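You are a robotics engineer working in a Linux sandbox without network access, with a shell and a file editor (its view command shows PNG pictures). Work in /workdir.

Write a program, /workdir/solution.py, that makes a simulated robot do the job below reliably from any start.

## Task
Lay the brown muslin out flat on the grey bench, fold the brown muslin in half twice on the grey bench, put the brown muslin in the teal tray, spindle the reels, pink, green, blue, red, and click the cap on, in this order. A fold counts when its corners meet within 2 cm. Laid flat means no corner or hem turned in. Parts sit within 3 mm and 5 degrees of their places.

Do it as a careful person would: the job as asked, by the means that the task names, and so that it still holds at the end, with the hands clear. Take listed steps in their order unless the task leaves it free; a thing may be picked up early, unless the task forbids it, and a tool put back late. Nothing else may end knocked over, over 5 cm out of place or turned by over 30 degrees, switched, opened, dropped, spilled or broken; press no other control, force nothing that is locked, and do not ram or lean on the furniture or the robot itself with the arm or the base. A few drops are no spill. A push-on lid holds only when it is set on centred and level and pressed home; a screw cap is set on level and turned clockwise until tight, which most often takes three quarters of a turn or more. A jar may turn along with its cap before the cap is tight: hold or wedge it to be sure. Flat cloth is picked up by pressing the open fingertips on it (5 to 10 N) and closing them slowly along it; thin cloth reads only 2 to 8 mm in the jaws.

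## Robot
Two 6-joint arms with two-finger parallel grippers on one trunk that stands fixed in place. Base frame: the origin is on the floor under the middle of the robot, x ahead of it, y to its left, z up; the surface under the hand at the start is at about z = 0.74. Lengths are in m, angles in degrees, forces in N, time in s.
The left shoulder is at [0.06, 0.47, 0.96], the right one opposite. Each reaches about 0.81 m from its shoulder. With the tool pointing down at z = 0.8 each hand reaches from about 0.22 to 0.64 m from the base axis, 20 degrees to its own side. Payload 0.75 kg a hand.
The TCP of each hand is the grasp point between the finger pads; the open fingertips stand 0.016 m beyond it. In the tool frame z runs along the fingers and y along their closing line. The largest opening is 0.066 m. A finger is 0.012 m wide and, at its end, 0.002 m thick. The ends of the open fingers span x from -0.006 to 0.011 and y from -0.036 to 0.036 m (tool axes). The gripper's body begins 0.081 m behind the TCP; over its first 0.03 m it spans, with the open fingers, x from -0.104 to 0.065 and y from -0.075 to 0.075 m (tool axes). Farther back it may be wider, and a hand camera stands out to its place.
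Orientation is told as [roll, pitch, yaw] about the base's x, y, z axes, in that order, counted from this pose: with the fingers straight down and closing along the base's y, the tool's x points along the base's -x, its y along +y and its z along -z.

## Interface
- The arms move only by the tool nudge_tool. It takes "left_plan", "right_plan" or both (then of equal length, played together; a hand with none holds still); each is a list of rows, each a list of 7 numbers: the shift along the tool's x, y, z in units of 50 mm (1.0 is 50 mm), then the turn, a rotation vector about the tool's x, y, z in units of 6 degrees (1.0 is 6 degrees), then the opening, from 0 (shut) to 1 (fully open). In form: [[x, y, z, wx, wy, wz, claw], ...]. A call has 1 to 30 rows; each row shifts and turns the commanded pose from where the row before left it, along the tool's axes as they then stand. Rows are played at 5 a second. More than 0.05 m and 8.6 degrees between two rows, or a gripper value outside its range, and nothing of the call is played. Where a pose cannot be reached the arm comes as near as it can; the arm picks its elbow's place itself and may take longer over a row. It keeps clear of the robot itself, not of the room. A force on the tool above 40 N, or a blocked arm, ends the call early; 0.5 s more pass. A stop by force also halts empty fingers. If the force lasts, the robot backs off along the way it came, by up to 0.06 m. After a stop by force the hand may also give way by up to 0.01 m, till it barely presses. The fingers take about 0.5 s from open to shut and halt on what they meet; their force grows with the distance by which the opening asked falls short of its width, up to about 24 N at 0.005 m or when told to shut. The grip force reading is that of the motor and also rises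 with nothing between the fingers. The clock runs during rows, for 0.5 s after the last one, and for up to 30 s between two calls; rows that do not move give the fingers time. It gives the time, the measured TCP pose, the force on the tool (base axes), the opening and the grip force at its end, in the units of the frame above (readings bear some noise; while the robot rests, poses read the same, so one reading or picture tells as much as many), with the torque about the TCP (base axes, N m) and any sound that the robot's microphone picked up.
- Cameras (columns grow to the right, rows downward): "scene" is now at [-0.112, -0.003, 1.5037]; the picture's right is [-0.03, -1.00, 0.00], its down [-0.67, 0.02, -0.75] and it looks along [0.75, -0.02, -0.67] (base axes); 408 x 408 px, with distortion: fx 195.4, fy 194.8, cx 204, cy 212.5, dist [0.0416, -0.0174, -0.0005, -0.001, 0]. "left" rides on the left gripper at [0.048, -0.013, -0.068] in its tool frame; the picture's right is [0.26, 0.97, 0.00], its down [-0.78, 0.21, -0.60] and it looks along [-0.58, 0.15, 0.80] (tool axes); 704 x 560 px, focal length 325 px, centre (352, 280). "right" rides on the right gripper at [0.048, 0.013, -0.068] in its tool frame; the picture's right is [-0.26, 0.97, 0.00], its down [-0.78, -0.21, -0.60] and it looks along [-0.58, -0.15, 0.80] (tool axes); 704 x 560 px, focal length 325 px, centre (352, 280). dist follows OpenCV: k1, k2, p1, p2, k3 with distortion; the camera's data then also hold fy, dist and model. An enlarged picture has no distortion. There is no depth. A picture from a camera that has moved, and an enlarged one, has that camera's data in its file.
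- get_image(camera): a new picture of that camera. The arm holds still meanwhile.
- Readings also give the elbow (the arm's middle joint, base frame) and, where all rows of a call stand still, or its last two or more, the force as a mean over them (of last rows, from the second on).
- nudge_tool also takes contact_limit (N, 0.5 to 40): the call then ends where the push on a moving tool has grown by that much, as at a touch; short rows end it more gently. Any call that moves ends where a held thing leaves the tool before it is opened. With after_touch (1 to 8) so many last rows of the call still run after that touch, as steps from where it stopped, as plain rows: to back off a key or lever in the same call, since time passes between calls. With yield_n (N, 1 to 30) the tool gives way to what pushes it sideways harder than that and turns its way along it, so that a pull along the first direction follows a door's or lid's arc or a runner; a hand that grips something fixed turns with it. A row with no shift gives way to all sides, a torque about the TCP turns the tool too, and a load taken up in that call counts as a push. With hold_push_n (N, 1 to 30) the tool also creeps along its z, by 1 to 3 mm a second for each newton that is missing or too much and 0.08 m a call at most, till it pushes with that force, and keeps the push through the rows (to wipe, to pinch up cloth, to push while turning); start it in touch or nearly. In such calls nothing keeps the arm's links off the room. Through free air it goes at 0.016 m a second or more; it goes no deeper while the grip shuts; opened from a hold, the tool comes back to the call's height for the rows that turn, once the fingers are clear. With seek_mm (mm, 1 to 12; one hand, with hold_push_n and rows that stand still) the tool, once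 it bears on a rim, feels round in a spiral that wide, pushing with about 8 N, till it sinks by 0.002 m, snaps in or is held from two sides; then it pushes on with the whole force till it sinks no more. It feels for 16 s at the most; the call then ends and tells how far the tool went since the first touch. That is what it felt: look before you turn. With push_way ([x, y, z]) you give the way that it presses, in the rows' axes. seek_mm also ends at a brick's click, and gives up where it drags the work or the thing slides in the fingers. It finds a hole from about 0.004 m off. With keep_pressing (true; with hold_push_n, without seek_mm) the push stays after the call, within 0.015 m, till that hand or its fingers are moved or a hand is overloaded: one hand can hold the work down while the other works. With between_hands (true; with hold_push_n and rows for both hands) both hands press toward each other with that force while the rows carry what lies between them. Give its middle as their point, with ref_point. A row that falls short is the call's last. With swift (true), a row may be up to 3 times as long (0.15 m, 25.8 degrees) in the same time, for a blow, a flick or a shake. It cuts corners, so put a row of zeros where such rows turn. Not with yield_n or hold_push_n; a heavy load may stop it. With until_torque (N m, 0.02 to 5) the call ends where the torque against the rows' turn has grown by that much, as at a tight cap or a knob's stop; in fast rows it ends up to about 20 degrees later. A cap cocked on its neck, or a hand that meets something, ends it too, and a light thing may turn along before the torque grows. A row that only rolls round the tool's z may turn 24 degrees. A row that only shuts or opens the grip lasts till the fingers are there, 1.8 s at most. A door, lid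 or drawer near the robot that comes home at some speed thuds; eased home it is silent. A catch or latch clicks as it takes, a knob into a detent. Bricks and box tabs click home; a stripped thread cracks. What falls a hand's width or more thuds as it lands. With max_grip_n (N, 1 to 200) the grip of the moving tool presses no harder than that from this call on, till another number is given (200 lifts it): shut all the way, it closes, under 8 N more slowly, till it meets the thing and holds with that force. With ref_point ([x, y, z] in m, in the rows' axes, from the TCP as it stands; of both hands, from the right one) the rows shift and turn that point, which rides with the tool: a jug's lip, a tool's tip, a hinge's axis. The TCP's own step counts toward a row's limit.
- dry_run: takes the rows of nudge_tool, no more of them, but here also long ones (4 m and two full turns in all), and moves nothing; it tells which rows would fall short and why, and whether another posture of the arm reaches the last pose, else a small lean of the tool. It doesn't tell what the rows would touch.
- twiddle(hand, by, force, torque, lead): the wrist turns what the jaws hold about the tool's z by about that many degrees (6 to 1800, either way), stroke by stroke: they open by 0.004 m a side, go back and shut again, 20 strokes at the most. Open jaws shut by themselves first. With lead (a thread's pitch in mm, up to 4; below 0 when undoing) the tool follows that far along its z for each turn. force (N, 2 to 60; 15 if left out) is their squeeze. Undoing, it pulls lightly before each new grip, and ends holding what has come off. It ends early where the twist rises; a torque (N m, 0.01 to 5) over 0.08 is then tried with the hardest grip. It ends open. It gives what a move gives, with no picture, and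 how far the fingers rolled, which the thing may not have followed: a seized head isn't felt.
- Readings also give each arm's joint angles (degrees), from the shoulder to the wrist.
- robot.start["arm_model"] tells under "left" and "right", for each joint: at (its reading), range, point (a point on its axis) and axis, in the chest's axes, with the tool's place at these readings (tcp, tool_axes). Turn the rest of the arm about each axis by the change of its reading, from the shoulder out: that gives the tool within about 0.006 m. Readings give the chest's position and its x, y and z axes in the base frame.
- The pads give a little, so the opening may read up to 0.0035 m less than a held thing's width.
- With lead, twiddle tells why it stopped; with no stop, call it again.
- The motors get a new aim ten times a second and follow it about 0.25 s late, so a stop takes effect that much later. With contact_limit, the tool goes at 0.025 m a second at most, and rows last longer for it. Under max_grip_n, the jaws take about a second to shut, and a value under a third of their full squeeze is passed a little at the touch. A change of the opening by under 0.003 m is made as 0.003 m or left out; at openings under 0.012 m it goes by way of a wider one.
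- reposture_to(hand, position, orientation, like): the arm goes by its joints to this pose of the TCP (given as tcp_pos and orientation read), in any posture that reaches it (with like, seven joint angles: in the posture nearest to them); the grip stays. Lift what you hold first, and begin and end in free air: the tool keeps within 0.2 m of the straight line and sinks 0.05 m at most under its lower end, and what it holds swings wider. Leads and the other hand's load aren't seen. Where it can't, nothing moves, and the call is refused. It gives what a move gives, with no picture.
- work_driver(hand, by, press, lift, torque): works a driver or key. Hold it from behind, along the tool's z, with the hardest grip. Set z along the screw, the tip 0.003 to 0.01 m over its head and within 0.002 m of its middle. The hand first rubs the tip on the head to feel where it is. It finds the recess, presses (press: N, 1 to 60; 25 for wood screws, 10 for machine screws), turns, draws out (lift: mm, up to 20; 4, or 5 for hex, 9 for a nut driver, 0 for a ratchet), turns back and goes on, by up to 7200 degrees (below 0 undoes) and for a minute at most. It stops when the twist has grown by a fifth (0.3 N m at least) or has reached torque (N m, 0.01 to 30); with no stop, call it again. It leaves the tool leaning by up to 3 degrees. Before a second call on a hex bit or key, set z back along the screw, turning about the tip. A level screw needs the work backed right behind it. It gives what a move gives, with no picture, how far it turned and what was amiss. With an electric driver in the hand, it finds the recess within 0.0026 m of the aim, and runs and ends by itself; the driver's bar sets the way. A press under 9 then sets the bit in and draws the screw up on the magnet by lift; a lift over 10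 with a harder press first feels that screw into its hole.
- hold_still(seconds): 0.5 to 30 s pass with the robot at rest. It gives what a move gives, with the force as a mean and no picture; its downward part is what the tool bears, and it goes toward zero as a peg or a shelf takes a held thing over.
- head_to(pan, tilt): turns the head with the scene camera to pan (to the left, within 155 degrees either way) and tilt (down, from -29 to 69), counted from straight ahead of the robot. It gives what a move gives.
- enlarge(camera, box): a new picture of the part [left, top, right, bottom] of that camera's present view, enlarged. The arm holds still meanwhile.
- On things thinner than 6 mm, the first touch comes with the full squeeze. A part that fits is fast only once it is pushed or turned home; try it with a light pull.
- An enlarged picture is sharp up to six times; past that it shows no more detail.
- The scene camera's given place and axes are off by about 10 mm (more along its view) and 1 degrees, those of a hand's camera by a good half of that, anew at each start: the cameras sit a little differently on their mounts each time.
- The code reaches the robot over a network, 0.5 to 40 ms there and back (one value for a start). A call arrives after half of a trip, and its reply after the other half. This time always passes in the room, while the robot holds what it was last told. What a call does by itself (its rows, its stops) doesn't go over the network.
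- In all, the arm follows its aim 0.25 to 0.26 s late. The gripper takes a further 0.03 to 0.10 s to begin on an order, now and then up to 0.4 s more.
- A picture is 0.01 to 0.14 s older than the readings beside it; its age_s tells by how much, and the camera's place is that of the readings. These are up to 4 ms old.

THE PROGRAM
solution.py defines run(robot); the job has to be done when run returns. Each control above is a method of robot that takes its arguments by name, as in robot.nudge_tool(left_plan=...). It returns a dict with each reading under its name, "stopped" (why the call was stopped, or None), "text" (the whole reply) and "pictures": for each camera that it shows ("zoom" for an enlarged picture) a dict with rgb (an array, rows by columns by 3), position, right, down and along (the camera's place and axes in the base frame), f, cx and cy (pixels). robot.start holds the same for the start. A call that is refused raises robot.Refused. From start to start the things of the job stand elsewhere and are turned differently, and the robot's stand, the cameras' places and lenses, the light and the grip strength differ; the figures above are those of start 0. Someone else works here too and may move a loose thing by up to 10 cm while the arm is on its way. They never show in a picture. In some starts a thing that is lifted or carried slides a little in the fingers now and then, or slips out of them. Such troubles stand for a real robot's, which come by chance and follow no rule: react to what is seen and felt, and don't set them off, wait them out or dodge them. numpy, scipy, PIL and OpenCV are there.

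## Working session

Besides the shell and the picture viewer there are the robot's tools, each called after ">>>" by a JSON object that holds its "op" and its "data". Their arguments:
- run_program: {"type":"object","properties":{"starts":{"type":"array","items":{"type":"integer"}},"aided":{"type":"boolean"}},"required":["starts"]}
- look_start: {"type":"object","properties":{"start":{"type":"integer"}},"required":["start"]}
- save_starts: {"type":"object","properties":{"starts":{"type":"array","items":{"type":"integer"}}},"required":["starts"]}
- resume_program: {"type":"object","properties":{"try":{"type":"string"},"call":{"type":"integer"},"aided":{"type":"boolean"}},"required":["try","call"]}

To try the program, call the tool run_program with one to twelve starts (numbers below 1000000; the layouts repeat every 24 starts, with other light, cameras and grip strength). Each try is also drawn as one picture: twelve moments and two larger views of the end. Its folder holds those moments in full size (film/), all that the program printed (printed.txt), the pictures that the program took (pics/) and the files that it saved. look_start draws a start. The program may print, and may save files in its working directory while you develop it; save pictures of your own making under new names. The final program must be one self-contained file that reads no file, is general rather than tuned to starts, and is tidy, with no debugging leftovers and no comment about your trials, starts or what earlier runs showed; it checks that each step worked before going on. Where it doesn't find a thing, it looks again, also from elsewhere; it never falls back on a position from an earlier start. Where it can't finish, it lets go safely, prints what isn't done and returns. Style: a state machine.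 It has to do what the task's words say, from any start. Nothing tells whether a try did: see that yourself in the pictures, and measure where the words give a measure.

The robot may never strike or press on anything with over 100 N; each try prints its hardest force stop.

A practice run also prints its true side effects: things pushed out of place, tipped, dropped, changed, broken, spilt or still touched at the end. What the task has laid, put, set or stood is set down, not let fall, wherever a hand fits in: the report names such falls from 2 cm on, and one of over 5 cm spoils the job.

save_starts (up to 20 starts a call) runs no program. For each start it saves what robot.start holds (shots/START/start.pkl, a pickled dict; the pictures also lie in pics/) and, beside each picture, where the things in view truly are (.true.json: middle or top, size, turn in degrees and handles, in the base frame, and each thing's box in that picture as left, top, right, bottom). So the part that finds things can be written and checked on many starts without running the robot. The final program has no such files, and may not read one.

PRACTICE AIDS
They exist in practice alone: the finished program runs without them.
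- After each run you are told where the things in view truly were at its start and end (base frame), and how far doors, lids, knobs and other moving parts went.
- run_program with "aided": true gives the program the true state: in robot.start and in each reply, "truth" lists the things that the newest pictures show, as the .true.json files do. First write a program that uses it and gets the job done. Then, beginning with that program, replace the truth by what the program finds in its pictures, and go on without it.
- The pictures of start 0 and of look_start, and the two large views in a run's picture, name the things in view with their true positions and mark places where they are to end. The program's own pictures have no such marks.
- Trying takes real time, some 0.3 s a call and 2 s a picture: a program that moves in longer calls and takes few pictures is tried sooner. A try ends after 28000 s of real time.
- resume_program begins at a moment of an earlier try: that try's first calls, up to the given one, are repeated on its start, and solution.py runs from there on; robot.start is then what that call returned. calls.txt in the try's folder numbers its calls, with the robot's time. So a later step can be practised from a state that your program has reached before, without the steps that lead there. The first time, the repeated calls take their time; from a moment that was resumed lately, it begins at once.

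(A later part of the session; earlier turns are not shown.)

```bash
cd /workdir && cat src/g_muslin.py
```

```text
# ---------------------------------------------------------------- the muslin

# A grip takes the cloth at a spot near its target; inward is set where the target is a point of a straight edge.
Grip = namedtuple("Grip", "target spot axes opening inward")

PINCH_OPENING, PINCH_PRESS = 0.042, 6.0
EDGE_INSET = 0.012      # a grip at an edge lies that far inside it
FLAP = 0.06             # a pinch leaves a kink, so it keeps that far from the corners
CLOSE_SPAN = 0.152      # between the fingertips, when they hold the second crease
CLOSE_LEAN = 24.0       # the right hand then leans that far, to leave room for the left
FOUR_LAYERS = 0.002     # the least that they read in the jaws
# Distance still to go and height of a hand that lays a hanging cloth out behind it, in cloth lengths.
LAY_ROUTE = ((1.15, 1.06), (1.15, 0.92), (0.8, 0.85), (0.57, 0.64), (0.36, 0.43), (0.18, 0.22), (0.06, 0.1), (0.0, 0.055))
# Share of the way and height of a hand that trails a hanging cloth out.
TRAIL_ROUTE = ((0.0, 0.46), (0.15, 0.42), (0.4, 0.33), (0.65, 0.24), (0.85, 0.17), (1.0, 0.11))
# Distance from the bench's front edge, height and tilt of hands that lay the cloth out toward that edge, its flap beyond it.
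FLAT_ROUTE = ((0.32, 0.31, 0), (0.32, 0.27, 0), (0.21, 0.25, 0), (0.14, 0.19, -5), (0.07, 0.125, -15), (0.01, 0.08, -25),
              (-0.025, 0.055, -30), (-0.025, 0.018, -30))
# Distance from the bench's front edge and height of hands that hang the cloth before that edge and draw it up over it.
OPEN_DRAPE = ((0.07, 0.33), (0.02, 0.35), (-0.05, 0.35)), ((-0.05, 0.2), (0.05, 0.18), (0.14, 0.135), (0.24, 0.07), (0.3, 0.03), (0.325, 0.014))
FOLDED_DRAPE = ((0.07, 0.21), (-0.04, 0.21), (-0.04, 0.1)), ((0.03, 0.085), (0.1, 0.05), (0.155, 0.025), (0.175, 0.01))
# The same for the twice folded cloth, at the bench's edge and at the tray's wall, with the tilt of the right hand.
SQUARE_DRAPE = ((-0.035, 0.2, 0), (-0.035, 0.1, 0)), ((0.03, 0.088, 0), (0.1, 0.05, -12), (0.15, 0.025, -25), (0.172, 0.011, -25))
TRAY_DRAPE = ((-0.035, 0.23, 0), (-0.035, 0.13, 0)), ((0.03, 0.118, 0), (0.1, 0.08, 0), (0.16, 0.043, 0), (0.19, 0.016, 0))


def bench_pose(spot, axes, rise=0.0):
    """The pose with the fingertips that far above the spot."""
    return tip_pose(at_height(spot, BENCH_Z + 0.002 + rise + FINGERTIP_HALF_WIDTH * abs(axes[2, 0])), axes)


def tilted(axes, degrees):
    """The axes turned so that the fingers point that much farther ahead of the robot."""
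    return turn([0.0, -np.radians(degrees), 0.0]) @ axes


def hover_pose(grip):
    """The pose from which the hand's camera sees the spot of the grip."""
    return bench_pose(grip.spot - 0.04 * grip.axes[:2, 2], grip.axes, 0.05)


class Muslin:
    """Spreading, folding and carrying the muslin on the free part of the bench."""

    def __init__(self, rig, front, right, posts):
        self.rig, self.front, self.right, self.posts = rig, front, right, posts
        self.place = np.array([front + 0.032, max(right + 0.02, -0.04)])    # of the near right corner, laid flat
        self.near = np.array([front + 0.2, right + 0.15])
        self.chance = np.random.default_rng(0)

    # -- looking

    def see(self):
        zone = at_height(rectangle((self.front + 0.21, self.right + 0.2), (0.46, 0.6), 0.0), BENCH_Z)
        sheet = Sheet(self.rig.scene_view(zone), Chart((self.front - 0.002, -0.45), (0.95, 0.7), 0.0015), self.near, 0.004)
        self.near = sheet.middle
        snap(self.rig, sheet)  #D
        return sheet

    def see_close(self, hand, spot, radius=0.075):
        low = np.maximum(spot - radius, [self.front, -np.inf])
        view = self.rig.look(hand)
        save(f'h{self.rig.ncall:03d}', view)  #D
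        return Sheet(view, Chart(low, spot + radius, radius / 110), spot, 0.0006)

    @staticmethod
    def is_flat(sheet):
        tips = sheet.corners()
        sides = [norm(a.corner - b.corner) for a, b in zip(tips, tips[1:] + tips[:1])]
        return all(map(is_square, tips)) and min(sides) > CLOTH_SIDE - 0.017 and sheet.share > 0.94

    def see_in_tray(self, tray):
        corners = rectangle(tray[:2], np.full(2, TRAY_SIZE - 0.008), tray[2])
        view = self.rig.scene_view(at_height(corners, BENCH_Z), 0.02)
        sheet = Sheet(view, Chart(corners.min(0), corners.max(0), 0.001), tray, 0.004, TRAY_FLOOR)
        snap(self.rig, sheet)  #D
        return sheet

    @staticmethod
    def is_folded(sheet, times):
        """Whether the outline is that of the cloth folded so many times, edge on edge, with its crease across the bench."""
        tips = sheet.corners()
        over = np.array([norm(a.corner - b.corner) for a, b in zip(tips, tips[1:] + tips[:1])]) - np.tile(
            [CLOTH_SIDE / 2, CLOTH_SIDE / times], 2)
        log('   folded', times, f3(over * 1000, 0), f3(sheet.share * 2 ** times, 2))  #D
        return (all(abs(tip.angle - 90) < 22 and tip.blunt < 0.014 for tip in tips) and -0.016 < over.min()
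                and over.max() < 0.013 and sheet.share * 2 ** times < 1.12)

    def lies_ready(self, sheet):
        """Whether the cloth lies flat, and where both hands can fold it."""
        return self.is_flat(sheet) and all(self.side_grips(sheet).values())

    # -- taking hold

    def fits(self, hand, spot, axes, opening):
        fingers = spot + np.outer((1, -1), opening / 2 * axes[:2, 1])
        return (fingers[:, 0].min() > self.front + 0.002 and fingers[:, 1].min() > self.right - 0.065
                and clearance(hand, bench_pose(spot, axes), opening, self.posts) > 0.006)

    def plan_grip(self, hand, sheet, target, yaw=None):
        """The cost of the best way for that hand to pinch the cloth at the target, and that grip; or None."""
        arm, options = self.rig.arms[hand], []
        wanted = arm.heading_to(target) if yaw is None else yaw
        for turned in range(-60, 61, 15):
            spot = sheet.pinch_spot(target, wanted + turned, PINCH_OPENING)
            axes = None if spot is None else arm.level_grip(at_height(spot, BENCH_Z), wanted + turned)
            if axes is not None and self.fits(hand, spot, axes, PINCH_OPENING):
                options.append((abs(turned) / (100 if yaw is None else 30) + 100 * norm(spot - target) + (lean_of(axes) / 25) ** 2,
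                                Grip(target, spot, axes, PINCH_OPENING, None)))
        return min(options, key=lambda option: option[0], default=None)

    def edge_grip(self, hand, point, inward, yaw):
        """The grip just inside that point of an edge, or None."""
        spot = point + EDGE_INSET * inward
        axes = self.rig.arms[hand].level_grip(at_height(spot, BENCH_Z), yaw)
        if axes is None or not self.fits(hand, spot, axes, PINCH_OPENING):
            return None
        return Grip(point, spot, axes, PINCH_OPENING, inward)

    def side_grips(self, sheet, along=None):
        """The grips on the left and the right hem, that far from the near corners or else in the middle."""
        near_right, far_right, far_left, near_left = sheet.corners()
        if along is None:
            points = {"left": (near_left.corner + far_left.corner) / 2, "right": (near_right.corner + far_right.corner) / 2}
        else:
            points = {"left": sheet.beside(near_left.index, -along), "right": sheet.beside(near_right.index, along)}
        return {h: self.edge_grip(h, points[h], inward, heading(inward))
                for h in HANDS for inward in [unit(points[OTHER[h]] - points[h])]}

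    def hover(self, grips):
        travel(self.rig, {h: hover_pose(g) for h, g in grips.items()}, 0.86, opening={h: FULL_OPENING for h in grips}, step=0.045)

    def aim(self, hand, grip):
        """The grip as the hand's own camera sees it from just above."""
        sheet = self.see_close(hand, grip.spot)
        if grip.inward is not None:
            shift = sheet.edge_shift(grip.target, grip.inward, 0.0, 0.024)
            return grip._replace(target=grip.target + shift, spot=grip.spot + shift)
        spot = sheet.pinch_spot(grip.spot, yaw_of(grip.axes), grip.opening)
        if spot is None or norm(spot - grip.spot) > 0.035 or not self.fits(hand, spot, grip.axes, grip.opening):
            raise Trouble("the muslin is not where it was seen")
        return grip._replace(spot=spot)

    def holds(self, hand):
        return self.rig.jaws[hand] == 0 and self.rig.opening(hand) > 0.0005

    def take(self, hand, grip):
        """From just above, press the open fingertips down and shut them slowly; gives the grip as it was made."""
        rig = self.rig
        for _ in range(3):
            grip = self.aim(hand, grip)
            opening, press = grip.opening, PINCH_PRESS
            down = bench_pose(grip.spot, grip.axes)
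            rig.move({hand: bench_pose(grip.spot, grip.axes, 0.015)}, within=0.002, opening={hand: opening})
            if norm(rig.pose(hand)[0] - down[0]) > 0.025:
                raise Trouble("a hand did not get down to the muslin")
            rig.follow({hand: [down, rig.arms[hand].pressing_pose(*down, -0.7 * press * UP)]}, step=0.008, pressing=True)
            rig.set_jaws({hand: opening}, rows=2, **pushing_down(rig, hand, press))
            log('  pressed', f3(grip.spot), 'yaw', round(yaw_of(grip.axes)), st(rig, hand))  #D
            for _ in range(4):
                if not rig.set_jaws({hand: 0.0}, rows=1 + int(rig.jaws[hand] / 0.007), **pushing_down(rig, hand, press)):
                    break
                rig.jaws[hand], rig.aim[hand] = rig.opening(hand), read_pose(rig.reading, hand)
            rig.follow({hand: [down, bench_pose(grip.spot, grip.axes, 0.015)]}, step=0.012)
            log('  shut', st(rig, hand)); save(f'g{rig.ncall:03d}', rig.look(hand))  #D
            if self.holds(hand):
                return grip
            rig.move({hand: hover_pose(grip)}, opening={hand: FULL_OPENING})
        raise Trouble("the fingers did not catch the muslin")

    # -- carrying

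    def carry(self, routes, step=0.03, within=None):
        """Take the cloth through waypoints (tip, axes), the hands leaning as far as their arms need."""
        rig = self.rig
        poses = {h: [reachable_pose(rig, h, tip, axes) for tip, axes in route] for h, route in routes.items()}
        stopped = rig.follow(poses, step=step) or rig.correct({h: route[-1] for h, route in poses.items()}, within)
        if stopped or not all(self.holds(hand) for hand in routes):
            raise Trouble("the muslin slipped out of the fingers")

    def glide(self, goals, step=0.035):
        """Carry the cloth straight to each hand's (tip, axes)."""
        rig, routes = self.rig, {}
        shares = np.linspace(0, 1, 2 + int(max(norm(tip - rig.tip(h)) for h, (tip, _) in goals.items()) / 0.07))[1:]
        for hand, (tip, axes) in goals.items():
            here, now, last = rig.tip(hand), rig.pose(hand)[1], reachable_pose(rig, hand, tip, axes)[1]
            routes[hand] = [(here + t * (tip - here), now @ turn(t * rotvec_of(now.T @ last))) for t in shares]
        self.carry(routes, step)

    def stretch(self, most):
        """Move the hands apart until the cloth holds them back; tells how far apart they keep it taut."""
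        rig, gain = self.rig, 0.016
        while True:
            apart = rig.tip("left") - rig.tip("right")
            if norm(apart) > most - 0.008:
                return min(norm(apart), most)
            self.carry({h: [(rig.tip(h) + SIDE[h] * 0.008 * unit(apart), rig.pose(h)[1])] for h in HANDS})
            gain, last = norm(rig.tip("left") - rig.tip("right")) - norm(apart), gain
            log('   stretch', f3(norm(apart) + gain), f3(gain), f3(rig.force('right')[1] - rig.force('left')[1], 1))  #D
            if gain + last < 0.02:
                return norm(apart) - 0.004

    def let_go(self, hands, opening=0.04, rows=2):
        """Open the hands where they are and lift them off."""
        rig = self.rig
        rig.set_jaws({h: opening for h in hands}, rows)
        rig.follow({h: [reachable_pose(rig, h, rig.tip(h) + 0.05 * UP, rig.pose(h)[1])] for h in hands}, step=0.02)

    def release(self, hands, opening=0.04, rows=2):
        self.let_go(hands, opening, rows)
        park(self.rig, hands)

    def put_down(self):
        """Lower whatever the hands still hold of the cloth onto the free part of the bench, and let go."""
        rig = self.rig
        holding = [h for h in HANDS if self.holds(h)]
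        if holding:
            inward = np.mean([np.clip(rig.tip(h)[:2], self.place + 0.08, self.place + (0.16, 0.2)) - rig.tip(h)[:2]
                              for h in holding], 0) * (len(holding) == 1 or np.array([1, 0]))
            rig.follow({h: [reachable_pose(rig, h, at_height(rig.tip(h)[:2] + inward, z), pointing(yaw_of(rig.pose(h)[1])))
                            for z in (rig.tip(h)[2], BENCH_Z + 0.04)] for h in holding})
            self.release(holding)

    # -- spreading

    def open_further(self, sheet):
        """One step toward flat: lay the cloth flat if its near hem lies open, lay it out by any hem that shows, or open it up."""
        near_right, _, _, near_left = sheet.corners()
        hem = near_left.corner - near_right.corner
        if (sheet.share > 0.6 and norm(hem) > CLOTH_SIDE - 0.02 and abs(heading(hem) - 90) < 30
                and max(corner_doubt(near_left), corner_doubt(near_right)) < 2.5 and all(self.side_grips(sheet, FLAP).values())):
            self.lay_flat(self.side_grips(sheet, FLAP))
            return
        grips = self.plan_hem(sheet) if sheet.share > 0.6 else None
        if grips:
            self.take_both(grips)
            self.lay_by_hem(sheet)
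        elif self.plan_beside("left", sheet, sheet.tips()):
            self.open_up(sheet)
        else:
            self.heap(sheet)

    def plan_beside(self, hand, sheet, tips):
        """A grip beside whichever of the tips looks most like a corner, or None."""
        choices = [(plan[0] / 3 + corner_doubt(tip) / 2 - 25 * norm(tip.point - sheet.middle) + self.chance.random(), plan[1])
                   for tip in tips for way in (1, -1) for plan in [self.plan_grip(hand, sheet, sheet.beside(tip.index, way * FLAP))]
                   if plan]
        return min(choices, key=lambda choice: choice[0])[1] if choices else None

    def take_one(self, hand, grip):
        if grip is None:
            raise Trouble("the muslin is out of reach")
        self.hover({hand: grip})
        self.take(hand, grip)

    def heap(self, sheet):
        """Lift the cloth with whichever hand reaches it, and heap it on the free part of the bench."""
        rig = self.rig
        target = sheet.chart.to_bench(np.unravel_index(sheet.depth.argmax(), sheet.depth.shape)[::-1])
        choices = [(plan[0] + 40 * norm(plan[1].spot - target) + self.chance.random(), hand, plan[1])
                   for hand in HANDS for pull in (0.0, 0.04, 0.08)
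                   for plan in [self.plan_grip(hand, sheet, target + pull * unit(rig.arms[hand].shoulder[:2] - target))] if plan]
        _, hand, grip = min(choices, key=lambda choice: choice[0], default=(0, "left", None))
        self.take_one(hand, grip)
        place = np.array([self.front + 0.14, self.right + 0.1])
        axes = pointing(rig.arms[hand].heading_to(place))
        self.glide({hand: (at_height(rig.tip(hand), BENCH_Z + 0.3), axes)})
        self.glide({hand: (at_height(place, BENCH_Z + 0.42), axes)})
        self.carry({hand: [(at_height(place, BENCH_Z + up), axes) for up in (0.2, 0.04)]})
        self.release([hand])

    def take_crosswise(self, sheet):
        """Take the cloth beside two opposite corners. Hung up and trailed out, it always ends in a corner."""
        rig, tips = self.rig, sheet.tips()
        first, last = np.array([self.front + 0.1, self.right + 0.05]), np.array([self.front + 0.2, self.right + 0.42])
        axes = pointing(rig.arms["left"].heading_to((first + last) / 2))
        route = [(at_height(first + t * (last - first), BENCH_Z + up), axes) for t, up in TRAIL_ROUTE]
        for _ in range(3):
            self.take_one("left", self.plan_beside("left", sheet, tips))
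            self.glide({"left": (at_height((rig.tip("left")[:2] + sheet.middle) / 2, BENCH_Z + 0.22), axes)})
            self.glide({"left": route[0]})
            self.carry({"left": route[1:]}, step=0.025)
            sheet = self.see()
            end = sheet.tip_toward(heading(first - last))
            grip = self.plan_beside("right", sheet, [end]) if norm(end.point - last) > 0.3 else None
            log('  trail', f3(norm(end.point - last)), grip is not None)  #D
            if grip:
                self.take_one("right", grip)
                return
            self.glide({"left": (at_height(last, BENCH_Z + 0.03), axes)})
            self.release(["left"])
            sheet = self.see()
            tips = [sheet.tip_toward(heading(first - last))]
        raise Trouble("the muslin does not trail out")

    def open_up(self, sheet):
        """Lay the cloth out as a triangle; the left hand then changes over to the hem that juts out of it."""
        rig = self.rig
        self.take_crosswise(sheet)
        apart = np.clip(norm(rig.tip("left") - rig.tip("right")) - 0.02, 0.22, 0.38)
        axes = {h: pointing(-SIDE[h] * 35) for h in HANDS}
        self.glide({h: (np.array([self.front + 0.08, self.right + 0.22 + SIDE[h] * apart / 2, BENCH_Z + 0.3]), axes[h])
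                    for h in HANDS})
        apart = self.stretch(0.43)
        routes = {h: [(np.array([self.front + 0.31 - 0.25 * back, self.right + 0.04 + apart * (h == "left"), BENCH_Z + 0.25 * up]),
                       axes[h]) for back, up in LAY_ROUTE] for h in HANDS}
        self.glide({h: route[0] for h, route in routes.items()})
        self.carry({h: route[1:] for h, route in routes.items()}, step=0.022)
        self.release(["left"])
        checkpoint(JOB[0], 'triangle')  #D
        sheet = self.see()
        tip = sheet.tip_toward(162).index
        inward = perp(unit(sheet.beside(tip, -0.02) - sheet.beside(tip, -0.1)))
        self.take_one("left", self.edge_grip("left", sheet.beside(tip, -FLAP), inward, heading(inward)))
        self.lay_by_hem(sheet)

    def plan_hem(self, sheet):
        """Both hands' grips beside the part of the outline that looks most like a hem, or None."""
        choices = []
        for a, b in itertools.permutations(sheet.tips(), 2):
            length, inward = norm(b.point - a.point), perp(unit(b.point - a.point))
            bow = np.abs((sheet.arc(a.index, b.index) - a.point) @ inward).max()
            rest = sheet.arc(b.index, a.index)
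            rest = rest[(rest - a.point) @ inward > FLAP - 0.005]
            if not (0.24 < length < 0.365 and bow < 0.04 and len(rest)):
                continue
            right, left = sorted((rest[0], rest[-1]), key=lambda point: point[1])
            plans = {hand: self.plan_grip(hand, sheet, point, heading(left - right) - 90)
                     for hand, point in (("left", left), ("right", right))}
            log('  hem', f3(a.point), f3(b.point), [p and f3(p[0], 1) for p in plans.values()])  #D
            if all(plans.values()) and hands_apart({h: hover_pose(grip) for h, (_, grip) in plans.items()}) > 0.03:
                doubt = abs(length - 0.338) / 0.03 + bow / 0.012 + corner_doubt(a) + corner_doubt(b) - 2 * inward[0]
                choices.append((doubt + sum(cost for cost, _ in plans.values()) / 4 + self.chance.random(),
                                {h: grip for h, (_, grip) in plans.items()}))
        return min(choices, key=lambda choice: choice[0])[1] if choices else None

    def take_both(self, grips):
        if not all(grips.values()):
            raise Trouble("the muslin is out of reach")
        self.hover(grips)
        return {hand: self.take(hand, grip) for hand, grip in grips.items()}

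    def lay_by_hem(self, sheet):
        """Hang the cloth from both hands and draw it over the bench's edge, so that its lower hem lies open."""
        rig = self.rig
        span = (rig.tip("left") - rig.tip("right"))[:2]
        apart, centre, middle = norm(span) - 0.015, rig.tip("right")[:2] + span / 2, self.place[1] + CLOTH_SIDE / 2 - 0.015
        axes = {h: pointing(np.clip(wrap(yaw_of(rig.pose(h)[1]) + 90 - heading(span)), -80, 80)) for h in HANDS}
        self.glide({h: (at_height(centre + SIDE[h] * apart / 2 * unit(span) + 0.4 * (sheet.middle - centre), BENCH_Z + 0.15),
                        pointing(yaw_of(rig.pose(h)[1]))) for h in HANDS})
        self.glide({h: (np.array([self.front + 0.12, middle + SIDE[h] * apart / 2, BENCH_Z + 0.33]), axes[h]) for h in HANDS})
        log('  lay rough', f3(apart))  #D
        self.drape(middle, self.stretch(CLOTH_SIDE - 0.03), axes, OPEN_DRAPE)
        self.release(HANDS)

    def lay_flat(self, grips):
        """Lay the cloth out toward the robot, with the flap beyond the grips hanging over the edge, and draw that up."""
        rig, grips = self.rig, self.take_both(grips)
        apart, middle = norm(grips["left"].spot - grips["right"].spot) - 0.002, self.place[1] + CLOTH_SIDE / 2 - 0.015
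        self.glide({h: (at_height(grip.spot + (0.06, 0.0), BENCH_Z + 0.16), grip.axes) for h, grip in grips.items()})
        routes = {h: [(np.array([self.front + x, middle + SIDE[h] * apart / 2, BENCH_Z + up]), tilted(pointing(-SIDE[h] * 90), tilt))
                      for x, up, tilt in FLAT_ROUTE] for h in HANDS}
        log('  lay fine', f3(apart))  #D
        for _ in range(2):
            self.glide({h: route[0] for h, route in routes.items()})
            self.carry({h: route[1:] for h, route in routes.items()}, step=0.022)
            sheet = self.see()
            far = {h: sheet.tip_toward(SIDE[h] * 45) for h in HANDS}
            if all(is_square(tip) and tip.corner[0] > self.front + CLOTH_SIDE - FLAP - 0.06 for tip in far.values()):
                break
        checkpoint(JOB[0], 'overhang')  #D
        spots = {h: np.array([min(tip.corner[0], self.front + 0.26) - 0.05, middle + SIDE[h] * (CLOTH_SIDE / 2 - 0.035)])
                 for h, tip in far.items()}
        for hand, spot in spots.items():
            self.let_go([hand], 0.03)
            self.press_on(hand, spot)
        self.draw_along(spots, np.array([FLAP + 0.055, 0.0]))

    def pressing_pose(self, hand, spot):
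        axes = pointing(self.rig.arms[hand].heading_to(spot))
        pose = reachable_pose(self.rig, hand, at_height(spot, BENCH_Z + 0.002), axes)
        return self.rig.arms[hand].pressing_pose(*bench_pose(spot, pose[1]), -2.5 * UP)

    def press_on(self, hand, spot):
        rig = self.rig
        place, axes = self.pressing_pose(hand, spot)
        travel(rig, {hand: (place + 0.025 * UP, axes)}, 0.83, opening={hand: 0.008})
        rig.follow({hand: [(place, axes)]}, step=0.01, pressing=True)
        log('  press', st(rig, hand))  #D

    def draw_along(self, spots, way):
        """The fingertips that press on the cloth slide it that way."""
        rig = self.rig
        rig.follow({h: [self.pressing_pose(h, spot + t * way) for t in (0.25, 0.5, 0.75, 1.0)] for h, spot in spots.items()},
                   step=0.012, pressing=True)
        log('  drawn', *[st(rig, h) for h in spots])  #D
        rig.follow({h: [(rig.aimed_pose(h)[0] + 0.05 * UP, rig.aimed_pose(h)[1])] for h in spots}, step=0.015)
        park(rig)

    def drape(self, middle, apart, axes, route):
        """Hang the cloth in front of the bench and draw it up over the edge, which strokes its hem out."""
        for part, step in zip(route, (0.03, 0.023)):
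            self.carry({h: [(np.array([self.front + x, middle + SIDE[h] * apart / 2, BENCH_Z + up]), axes[h]) for x, up in part]
                        for h in HANDS}, step)

    # -- folding

    def fold_once(self, sheet):
        """Lift the cloth by the middles of two hems, so that its halves hang together, and lay them down."""
        grips = self.take_both(self.side_grips(sheet))
        checkpoint(JOB[0], 'gripped')  #D
        self.carry({h: [(at_height(grip.spot, BENCH_Z + up), grip.axes) for up in (0.08, 0.2)] for h, grip in grips.items()}, 0.025)
        peek(self.rig, 'lifted')  #D
        apart = norm(grips["left"].spot - grips["right"].spot) - 0.002
        self.drape(self.right + 0.16, apart, {h: pointing(-SIDE[h] * 90) for h in HANDS}, FOLDED_DRAPE)
        self.release(HANDS, 0.03, rows=4)
        peek(self.rig, 'once')  #D

    def fold_twice(self, sheet):
        """Lift the strip by the middles of its long edges, turn it in the air and lay it down as a square."""
        near_right, far_right, far_left, near_left = (tip.corner for tip in sheet.corners())
        crease, hems = (far_left + far_right) / 2, (near_left + near_right) / 2
        along = unit(crease - hems)
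        left = self.edge_grip("left", crease, -along, heading(along))
        if left is None:
            raise Trouble("the muslin is out of reach")
        right = self.close_grip("right", hems, 0.016 * along, heading(along), PINCH_OPENING)
        self.hover({"left": left, "right": right})
        left = self.take("left", left)
        self.carry({"left": [(at_height(left.spot, BENCH_Z + 0.062), left.axes)]}, 0.012)
        self.take_ridge("right", right, self.see_close("right", right.spot).edge_shift(hems, along, 0.03, 0.06), 0.007)
        checkpoint(JOB[0], 'gripped2')  #D
        self.drape_square(((0.0, 0.11), (0.0, 0.2)), np.array([self.front, self.right + 0.088]), SQUARE_DRAPE)

    def lay_in_tray(self, sheet, tray):
        """Lift the square by the ends of its crease and lay it in the tray, which stands beside it."""
        _, far_right, far_left, _ = (tip.corner for tip in sheet.corners())
        along = unit(far_left - far_right)
        grips = {h: self.close_grip(h, corner, 0.007 * perp(along) - SIDE[h] * 0.018 * along, heading(along), 0.03)
                 for h, corner in (("left", far_left), ("right", far_right))}
        self.hover(grips)
        for hand, grip in grips.items():
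            near, inward = self.see_close(hand, grip.target), -SIDE[hand] * along
            self.take_ridge(hand, grip, near.edge_shift(grip.target + 0.025 * inward, perp(along), 0.0, 0.02)
                            + near.edge_shift(grip.target + 0.04 * perp(along), inward, 0.0, 0.02), 0.003)
            self.carry({hand: [(at_height(self.rig.tip(hand), BENCH_Z + 0.018), grip.axes)]}, 0.012)
        checkpoint(JOB[0], 'gripped3')  #D
        self.drape_square(((0.01, 0.05), (0.05, 0.13), (0.1, 0.23)), tray[:2] - (TRAY_SIZE / 2, 0.015), TRAY_DRAPE)

    def close_grip(self, hand, target, inset, yaw, opening):
        """A grip with both hands close together and turned alike."""
        axes = pointing(yaw, CLOSE_LEAN * (hand == "right"))
        return Grip(target, target + inset, reachable_pose(self.rig, hand, at_height(target + inset, BENCH_Z + 0.03), axes)[1],
                    opening, None)

    def take_ridge(self, hand, grip, shift, rise):
        """Shut the fingers round a fold that stands up, without pressing on it, which would drag the top layer."""
        rig, spot = self.rig, grip.spot + shift
        rise += grip.opening / 2 * abs(grip.axes[2, 1])
        for lower in (0.0, 0.003, 0.006):
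            rig.move({hand: bench_pose(spot, grip.axes, rise + 0.022)}, within=0.002, opening={hand: grip.opening})
            rig.move({hand: bench_pose(spot, grip.axes, rise - lower)}, within=0.0015, step=0.008)
            log('  ridge', f3(grip.spot), f3(shift), st(rig, hand))  #D
            rig.set_jaws({hand: 0.0})
            log('  shut', st(rig, hand)); save(f'g{rig.ncall:03d}', rig.look(hand))  #D
            if rig.opening(hand) >= FOUR_LAYERS:
                return
            rig.set_jaws({hand: grip.opening})
        raise Trouble("the fingers did not catch all layers")

    def drape_square(self, lift, edge, route):
        """Lift the cloth by its second crease, hang it before an edge and draw it up over that."""
        left, right = (self.rig.tip(h) for h in HANDS)
        start, yaw, apart = (left + right)[:2] / 2, heading(left - right), min(norm(left - right) - 0.002, CLOSE_SPAN)

        def carry(stations, step):
            self.carry({h: [(at_height(middle + SIDE[h] * apart / 2 * toward(way), BENCH_Z + up),
                             tilted(pointing(way, CLOSE_LEAN), tilt) if h == "right" else pointing(way))
                            for middle, up, way, tilt in stations] for h in HANDS}, step)

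        carry([(start + back * perp(toward(yaw)), up, yaw, 0) for back, up in lift], 0.023)
        peek(self.rig, 'lifted', PAIRS[1])  #D
        start, end = start + lift[-1][0] * perp(toward(yaw)), edge + (0.07, 0.0)
        carry([(start + t * (end - start), lift[-1][1], yaw + t * (90 - yaw), 0) for t in (0.25, 0.5, 0.75, 1.0)], 0.022)
        for part, step in zip(route, (0.03, 0.022)):
            carry([(edge + (x, 0.0), up, 90, tilt) for x, up, tilt in part], step)
        self.release(HANDS, 0.03, rows=4)
        peek(self.rig, 'laid', PAIRS[1])  #D

    def take_off(self, sheet, tray):
        """Lift the cloth off the tray."""
        posts = self.posts
        self.posts = posts + [(*point, 0.006, BENCH_Z + TRAY_HEIGHT) for point in
                              polygon_edges(rectangle(tray[:2], np.full(2, TRAY_SIZE - 0.005), tray[2]), 0.0, 22, 0.0)[0][:, :2]]
        try:
            self.heap(sheet)
        finally:
            self.posts = posts
```

```bash
cd /workdir && cat src/b_rig.py src/e_handling.py dev/debug.py dev/run0.py; cat src/z_run.py
```

```text
# ---------------------------------------------------------------- moving and looking

class Rig:
    """The robot, spoken to in true base-frame poses."""

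    def __init__(self, robot):
        self.robot = robot
        self.reading = dict(robot.start)
        self.arms = {h: Arm(h, robot.start) for h in HANDS}
        self.aim = {h: read_pose(self.reading, h) for h in HANDS}
        self.lead = {h: np.zeros(6) for h in HANDS}
        self.jaws = {h: self.opening(h) for h in HANDS}
        self.scene_error = np.zeros(6)
        self.scene = None
        self.grey = {}

    def call(self, control, **arguments):
        try:
            reply = getattr(self.robot, control)(**arguments)
        except self.robot.Refused as refusal:
            self.aim = {h: read_pose(self.reading, h) for h in HANDS}
            raise Trouble(f"{control} was refused: {refusal}") from refusal
        self.reading.update(reply)
        return reply

    def pose(self, hand):
        return self.arms[hand].true_pose(*read_pose(self.reading, hand))

    def tip(self, hand):
        place, axes = self.pose(hand)
        return place + axes @ FINGERTIP

    def opening(self, hand):
        return self.reading[hand + "_opening"]

    def force(self, hand):
        return np.array(self.reading[hand + "_contact_force"], float)

    def aimed_pose(self, hand):
        return self.arms[hand].true_pose(*self.aim[hand])

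    def rows_along(self, hand, path):
        """Rows for a path, with every joint's command leading by its dead band in the way that it turns."""
        arm, rows = self.arms[hand], []
        sent = arm.turned(self.aim[hand], self.lead[hand])
        for place, axes, opening in path:
            last, aim = self.aim[hand], arm.pose_to_read(place, axes)
            room = 1 - max(norm(aim[0] - last[0]) / 0.05, norm(rotvec_of(last[1].T @ aim[1])) / 0.15)
            band = arm.dead_band(place)
            swing = np.clip(8 * arm.turns_between(last, aim), -2.5 * room * band, 2.5 * room * band)
            self.aim[hand], self.jaws[hand] = aim, opening
            self.lead[hand] = np.clip(self.lead[hand] + swing, -band, band)
            (place, axes), sent = sent, arm.turned(aim, self.lead[hand])
            rows.append([float(x) for x in (*(axes.T @ (sent[0] - place) / 0.05), *(np.degrees(rotvec_of(axes.T @ sent[1])) / 6),
                                            np.clip(opening / FULL_OPENING, 0, 1))])
        return rows

    def anchor(self, hand):
        """Count the next rows from where the hand has got to, so that what it fell short by is made up for."""
        arm, here = self.arms[hand], read_pose(self.reading, hand)
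        band = arm.dead_band(here[0])
        self.lead[hand] = np.clip(self.lead[hand] + arm.turns_between(here, self.aim[hand]), -band, band)
        self.aim[hand] = here

    def play(self, paths, pressing=False, **options):
        """Play equally long lists of (place, axes, opening); tells why the motion was stopped, if it was."""
        plans = {hand + "_plan": self.rows_along(hand, path) for hand, path in paths.items()}
        stopped = None
        for first in range(0, len(next(iter(plans.values()))), 30):
            stopped = self.call("nudge_tool", **{key: plan[first:first + 30] for key, plan in plans.items()}, **options)["stopped"]
            if stopped:
                break
        if stopped or not pressing:
            for hand in paths:
                self.anchor(hand)
        return stopped

    def follow(self, routes, step=0.035, opening=None, **options):
        """Move each hand through its list of (place, axes) waypoints, the hands in step with each other."""
        routes = {h: [self.aimed_pose(h)] + list(route) for h, route in routes.items()}
        legs = [max(max(norm(r[i + 1][0] - r[i][0]) / step, norm(rotvec_of(r[i][1].T @ r[i + 1][1])) / 0.1, 0.05)
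                    for r in routes.values()) for i in range(len(next(iter(routes.values()))) - 1)]
        count = int(np.ceil(sum(legs)))
        pace = np.r_[0.5, np.ones(count - 1), 0.5] if count > 1 else np.ones(1)
        progress = np.interp(np.cumsum(pace) / pace.sum() * sum(legs), np.r_[0, np.cumsum(legs)], range(len(legs) + 1))
        paths = {}
        for hand, route in routes.items():
            width = (opening or {}).get(hand, self.jaws[hand])
            paths[hand] = []
            for t in progress:
                i = min(int(t), len(legs) - 1)
                (p0, a0), (p1, a1) = route[i], route[i + 1]
                place, axes = p0 + (t - i) * (p1 - p0), a0 @ turn((t - i) * rotvec_of(a0.T @ a1))
                paths[hand].append((place, axes, width))
        return self.play(paths, **options)

    def move(self, goals, within=None, **options):
        """Move each hand straight to its (place, axes)."""
        return self.follow({h: [goal] for h, goal in goals.items()}, **options) or self.correct(goals, within)

    def correct(self, goals, within):
        """Make up for what is left of a motion, until the fingertips are within that distance of their goals."""
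        for _ in range(4 if within else 0):
            off = {h: [(p, a)] for h, (p, a) in goals.items() if norm(self.tip(h) - p - a @ FINGERTIP) > within}
            stopped = self.follow(off) if off else None
            if stopped or not off:
                return stopped
        return None

    def set_jaws(self, openings, rows=1, **options):
        """Open or shut the jaws in so many rows, while the hands stand still."""
        plans = {hand + "_plan": [[0.0] * 6 + [float(np.clip(w / FULL_OPENING, 0, 1))]
                                  for w in np.linspace(self.jaws[hand], width, rows + 1)[1:]]
                 for hand, width in openings.items()}
        self.jaws.update(openings)
        return self.call("nudge_tool", **plans, **options)["stopped"]

    def placed(self, camera, picture):
        """The picture as a View from where its camera truly is."""
        view = View(picture)
        view.grey = self.grey.get(camera)
        if camera == "scene":
            return view.moved(view.place + self.scene_error[:3], turn(self.scene_error[3:]) @ view.axes)
        place, axes = self.pose(camera)
        offset, mount = self.arms[camera].camera_mount()
        return view.moved(place + axes @ offset, axes @ mount)

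    def look(self, hand):
        return self.placed(hand, self.call("get_image", camera=hand)["pictures"][hand])

    def enlarge(self, camera, whole, points, margin=0.0):
        """An enlarged picture of the part of the whole view that holds the points."""
        uv = whole.project(points).reshape(-1, 2)
        pad = margin * whole.focal[0] / float(np.min(whole.depth(points)))
        half = np.clip(np.max((np.ptp(uv, axis=0) / 2 + pad) / whole.size), 1 / 12, 0.5) * whole.size
        middle = np.clip((uv.min(0) + uv.max(0)) / 2, half, whole.size - half)
        box = [float(x) for x in np.r_[middle - half, middle + half]]
        return self.placed(camera, self.call("enlarge", camera=camera, box=box)["pictures"]["zoom"])

    def scene_view(self, points, margin=0.0):
        return self.enlarge("scene", self.scene, points, margin)


# ---------------------------------------------------------------- moves that several steps share

PARKED = {"left": (np.array([0.31, 0.50, 1.04]), pointing(0)), "right": (np.array([0.36, -0.42, 1.02]), pointing(0))}


def reachable_pose(rig, hand, tip, axes):
    """The pose with the fingertips at tip, leaned from these axes as far as the arm needs, its body clear of the bench."""
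    leaned = rig.arms[hand].leaned_to_reach(np.asarray(tip, float), axes)
    if leaned is None:
        raise Trouble(f"the {hand} hand cannot reach {np.round(tip, 2)}")
    place, _ = tip_pose(tip, leaned)
    return place + UP * max(0.008 - clearance(hand, (place, leaned), 0.0, ()), 0.0), leaned


def travel(rig, goals, height, **options):
    """Go up to that height, across, and down to the goals."""
    routes = {}
    for hand, (place, axes) in goals.items():
        here, now = rig.pose(hand)
        routes[hand] = [reachable_pose(rig, hand, at_height(p + a @ FINGERTIP, max(height, (p + a @ FINGERTIP)[2])), a)
                        for p, a in ((here, now), (place, axes))] + [(place, axes)]
    stopped = rig.follow(routes, **options)
    if stopped or any(norm(rig.pose(hand)[0] - place) > 0.025 for hand, (place, _) in goals.items()):
        raise Trouble(f"a hand did not get to its goal ({stopped or 'fell short'})")


def park(rig, hands=HANDS):
    away = [h for h in hands if norm(rig.pose(h)[0] - PARKED[h][0]) > 0.03]
    if away:
        travel(rig, {h: PARKED[h] for h in away}, 0.93, step=0.045)


def withdraw(rig):
    """Open and park both hands, by way of their joints if there is no straight way."""
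    rig.set_jaws({h: max(rig.opening(h), 0.03) for h in HANDS})
    for hand in HANDS:
        try:
            park(rig, [hand])
        except Trouble:
            place, axes = rig.pose(hand)
            rig.move({hand: (at_height(place, max(place[2], 0.98)), axes)})
            rig.call("reposture_to", hand=hand, position=[float(x) for x in PARKED[hand][0]], orientation=[0.0, 0.0, 0.0])
            rig.aim[hand], rig.lead[hand] = read_pose(rig.reading, hand), np.zeros(6)


def pushing_down(rig, hand, force):
    return {"hold_push_n": force, "push_way": [float(x) for x in -rig.pose(hand)[1][2]]}


def slide_tray(rig, tray, goals):
    """Take the tray by its left wall and slide it through the goals (x, y, yaw)."""
    def grip(pose, z):
        outward = perp(toward(pose[2]))
        return tip_pose(at_height(pose[:2] + outward * (TRAY_SIZE / 2 - 0.003), z), pointing(pose[2]))

    low = BENCH_Z + 0.017
    travel(rig, {"left": grip(tray, low + 0.035)}, 0.88, opening={"left": 0.028})
    rig.move({"left": grip(tray, low + 0.03)}, within=0.002)
    stopped = rig.move({"left": grip(tray, low)}, step=0.015)
    rig.set_jaws({"left": 0.0}, rows=2)
    log('  tray gripped', st(rig, 'left'))  #D
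    held = not stopped and 0.002 < rig.opening("left") < 0.009
    if held:
        rig.follow({"left": [grip(goal, low) for goal in goals]}, step=0.018)
        rig.move({"left": grip(goals[-1], low)}, step=0.015)
    rig.set_jaws({"left": 0.022})
    place, axes = rig.pose("left")
    rig.move({"left": (place + 0.06 * UP, axes)})
    park(rig)
    if not held:
        raise Trouble("the fingers missed the tray's wall")
import time, pickle, traceback, os
_LOG=[None]
def log(*a):
    if _LOG[0] is None: _LOG[0]=open('log.txt','a')
    print(*a,file=_LOG[0],flush=True)
def f3(v,n=3): return np.round(np.asarray(v,float),n).tolist()
TRUTH={}
_call=Rig.call
def _logged(self,control,**k):
    r=_call(self,control,**k); self.ncall=getattr(self,'ncall',0)+1
    for t in r.get('truth') or []: TRUTH[t['name']]=t
    if r.get('stopped'): log('   STOP',self.ncall,r['stopped'][:150])
    return r
Rig.call=_logged
def st(rig,h): return f"[{rig.ncall} t{rig.reading['time_s']}] {h} tip{f3(rig.tip(h),4)} lean{angle_between(rig.pose(h)[1][:,2],-UP):.0f} F{f3(rig.force(h),1)} w{rig.opening(h)}"
import glob as _glob, copy as _copy
def checkpoint(job,name):
    rig=job.rig; robot=rig.robot; rig.robot=None; rig.reading.pop('pictures',None)
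    f=open(f'ck_{rig.ncall:04d}_{name}.pkl','wb'); _P(f).dump((dict(job.__dict__),TRUTH)); f.close(); rig.robot=robot
    open('ck.txt','a').write(f"{rig.ncall} {name} {rig.reading['time_s']} {' '.join(map(str,list(rig.reading['left_tcp_pos'])+list(rig.reading['right_tcp_pos'])))}\n")
    log('== checkpoint',rig.ncall,name,rig.reading['time_s'])
class _P(pickle.Pickler):
    def persistent_id(self,o):
        return o.__name__ if isinstance(o,type) and globals().get(o.__name__) is o and o.__module__==Trouble.__module__ else None
    def reducer_override(self,o):
        t=type(o)
        if t.__module__==Trouble.__module__ and globals().get(t.__name__) is t and not isinstance(o,type):
            import copyreg; return copyreg._reconstructor,(t,object,None),o.__dict__
        return NotImplemented
class _U(pickle.Unpickler):
    def persistent_load(self,n): return globals()[n]
def restore(job,robot):
    JOB[0]=job
    s=robot.start
    if s['time_s']<1: return None
    key=np.r_[s['time_s']*0.01,s['left_tcp_pos'],s['right_tcp_pos']]; c=[]
    for f in _glob.glob('/workdir/runs/*_start'+os.getcwd().split('start')[-1].split('_')[0]+'*/ck.txt'):
        for l in open(f):
            w=l.split(); c.append((round(norm(np.array(w[2:],float)*np.r_[0.01,np.ones(6)]-key),4),-int(f.split('/')[-2][:3]),f[:-6]+f'ck_{int(w[0]):04d}_{w[1]}.pkl',w[1]))
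    d,_,f,name=min(c); log('restore',f,d)
    state,T=_U(open(f,'rb')).load(); job.__dict__.update(state); TRUTH.update(T); job.rig.robot=robot
    if d>0.003:
        rig=job.rig; rig.reading.update({k:v for k,v in s.items() if k!='pictures'})
        for h in HANDS: rig.aim[h]=read_pose(s,h); rig.jaws[h]=rig.opening(h) if rig.opening(h)>0.012 else 0.0
        rig.lead={h:np.zeros(6) for h in HANDS}; rig.ncall=500
    return name
def save(name,view):
    cv2.imwrite(name+'.png',view.rgb[...,::-1]); pickle.dump((view.__dict__,dict(TRUTH)),open(name+'.pkl','wb'))
def gauge(job,p):
    job=getattr(job,'rig',job)
    B=np.array(TRUTH['small project board']['centre']); p=np.asarray(p,float)
    return (p-B)@turn(UP*np.radians(wrap(job.board[2],180))).T+np.r_[job.board[:2],B[2]]
def tcorners(job): return gauge(job,TRUTH['brown muslin']['own_corners'])
_play=Rig.play
def _checked(self,paths,**k):
    for h,p in paths.items():
        sp=[self.arms[h].spare(a,b) for a,b,_ in p]
        if min(sp)<-1: log('   REACH',h,f3(min(sp),1),f3(p[int(np.argmin(sp))][0]))
    return _play(self,paths,**k)
Rig.play=_checked

def snap(rig,sh):
    name=f's{rig.ncall:03d}'; save(name,sh.view)
    m=TRUTH.get('brown muslin')
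    log(name,'share',f3(sh.share,2),*[f"({t.corner[0]:.3f},{t.corner[1]:.3f} a{t.angle:.0f} c{t.crooked*1000:.1f} b{t.blunt*1000:.1f})" for t in sh.corners()])
    if m: log('     true',f3(tcorners(rig)),'open',m['lies_open'],'top',m['top_z'])

def peek(rig,tag,pairs=((0,1),(3,2))):
    if not TRUTH: return
    rig.call('get_image',camera='scene'); c=tcorners(rig)
    log('  ',tag,*[f3((c[a]-c[b])*1000,0) for a,b in pairs],'low',*[f3(c[b][:2]) for a,b in pairs],'top',TRUTH['brown muslin']['top_z'])

PAIRS={-1:((0,1),(3,2)),1:((0,2),(1,2),(3,2))}; JOB=[None]
def run(robot):
    job=Job.__new__(Job)
    if not restore(job,robot): job.__init__(robot)
    t0=job.rig.reading['time_s']
    while job.state!='done' and not STOP(job,job.rig.reading['time_s']-t0):
        try: job.step()
        except Exception: log(traceback.format_exc()); return
        checkpoint(job,job.state)


def run(robot):
    job = Job(robot)
    while job.state != "done":
        job.step()
```

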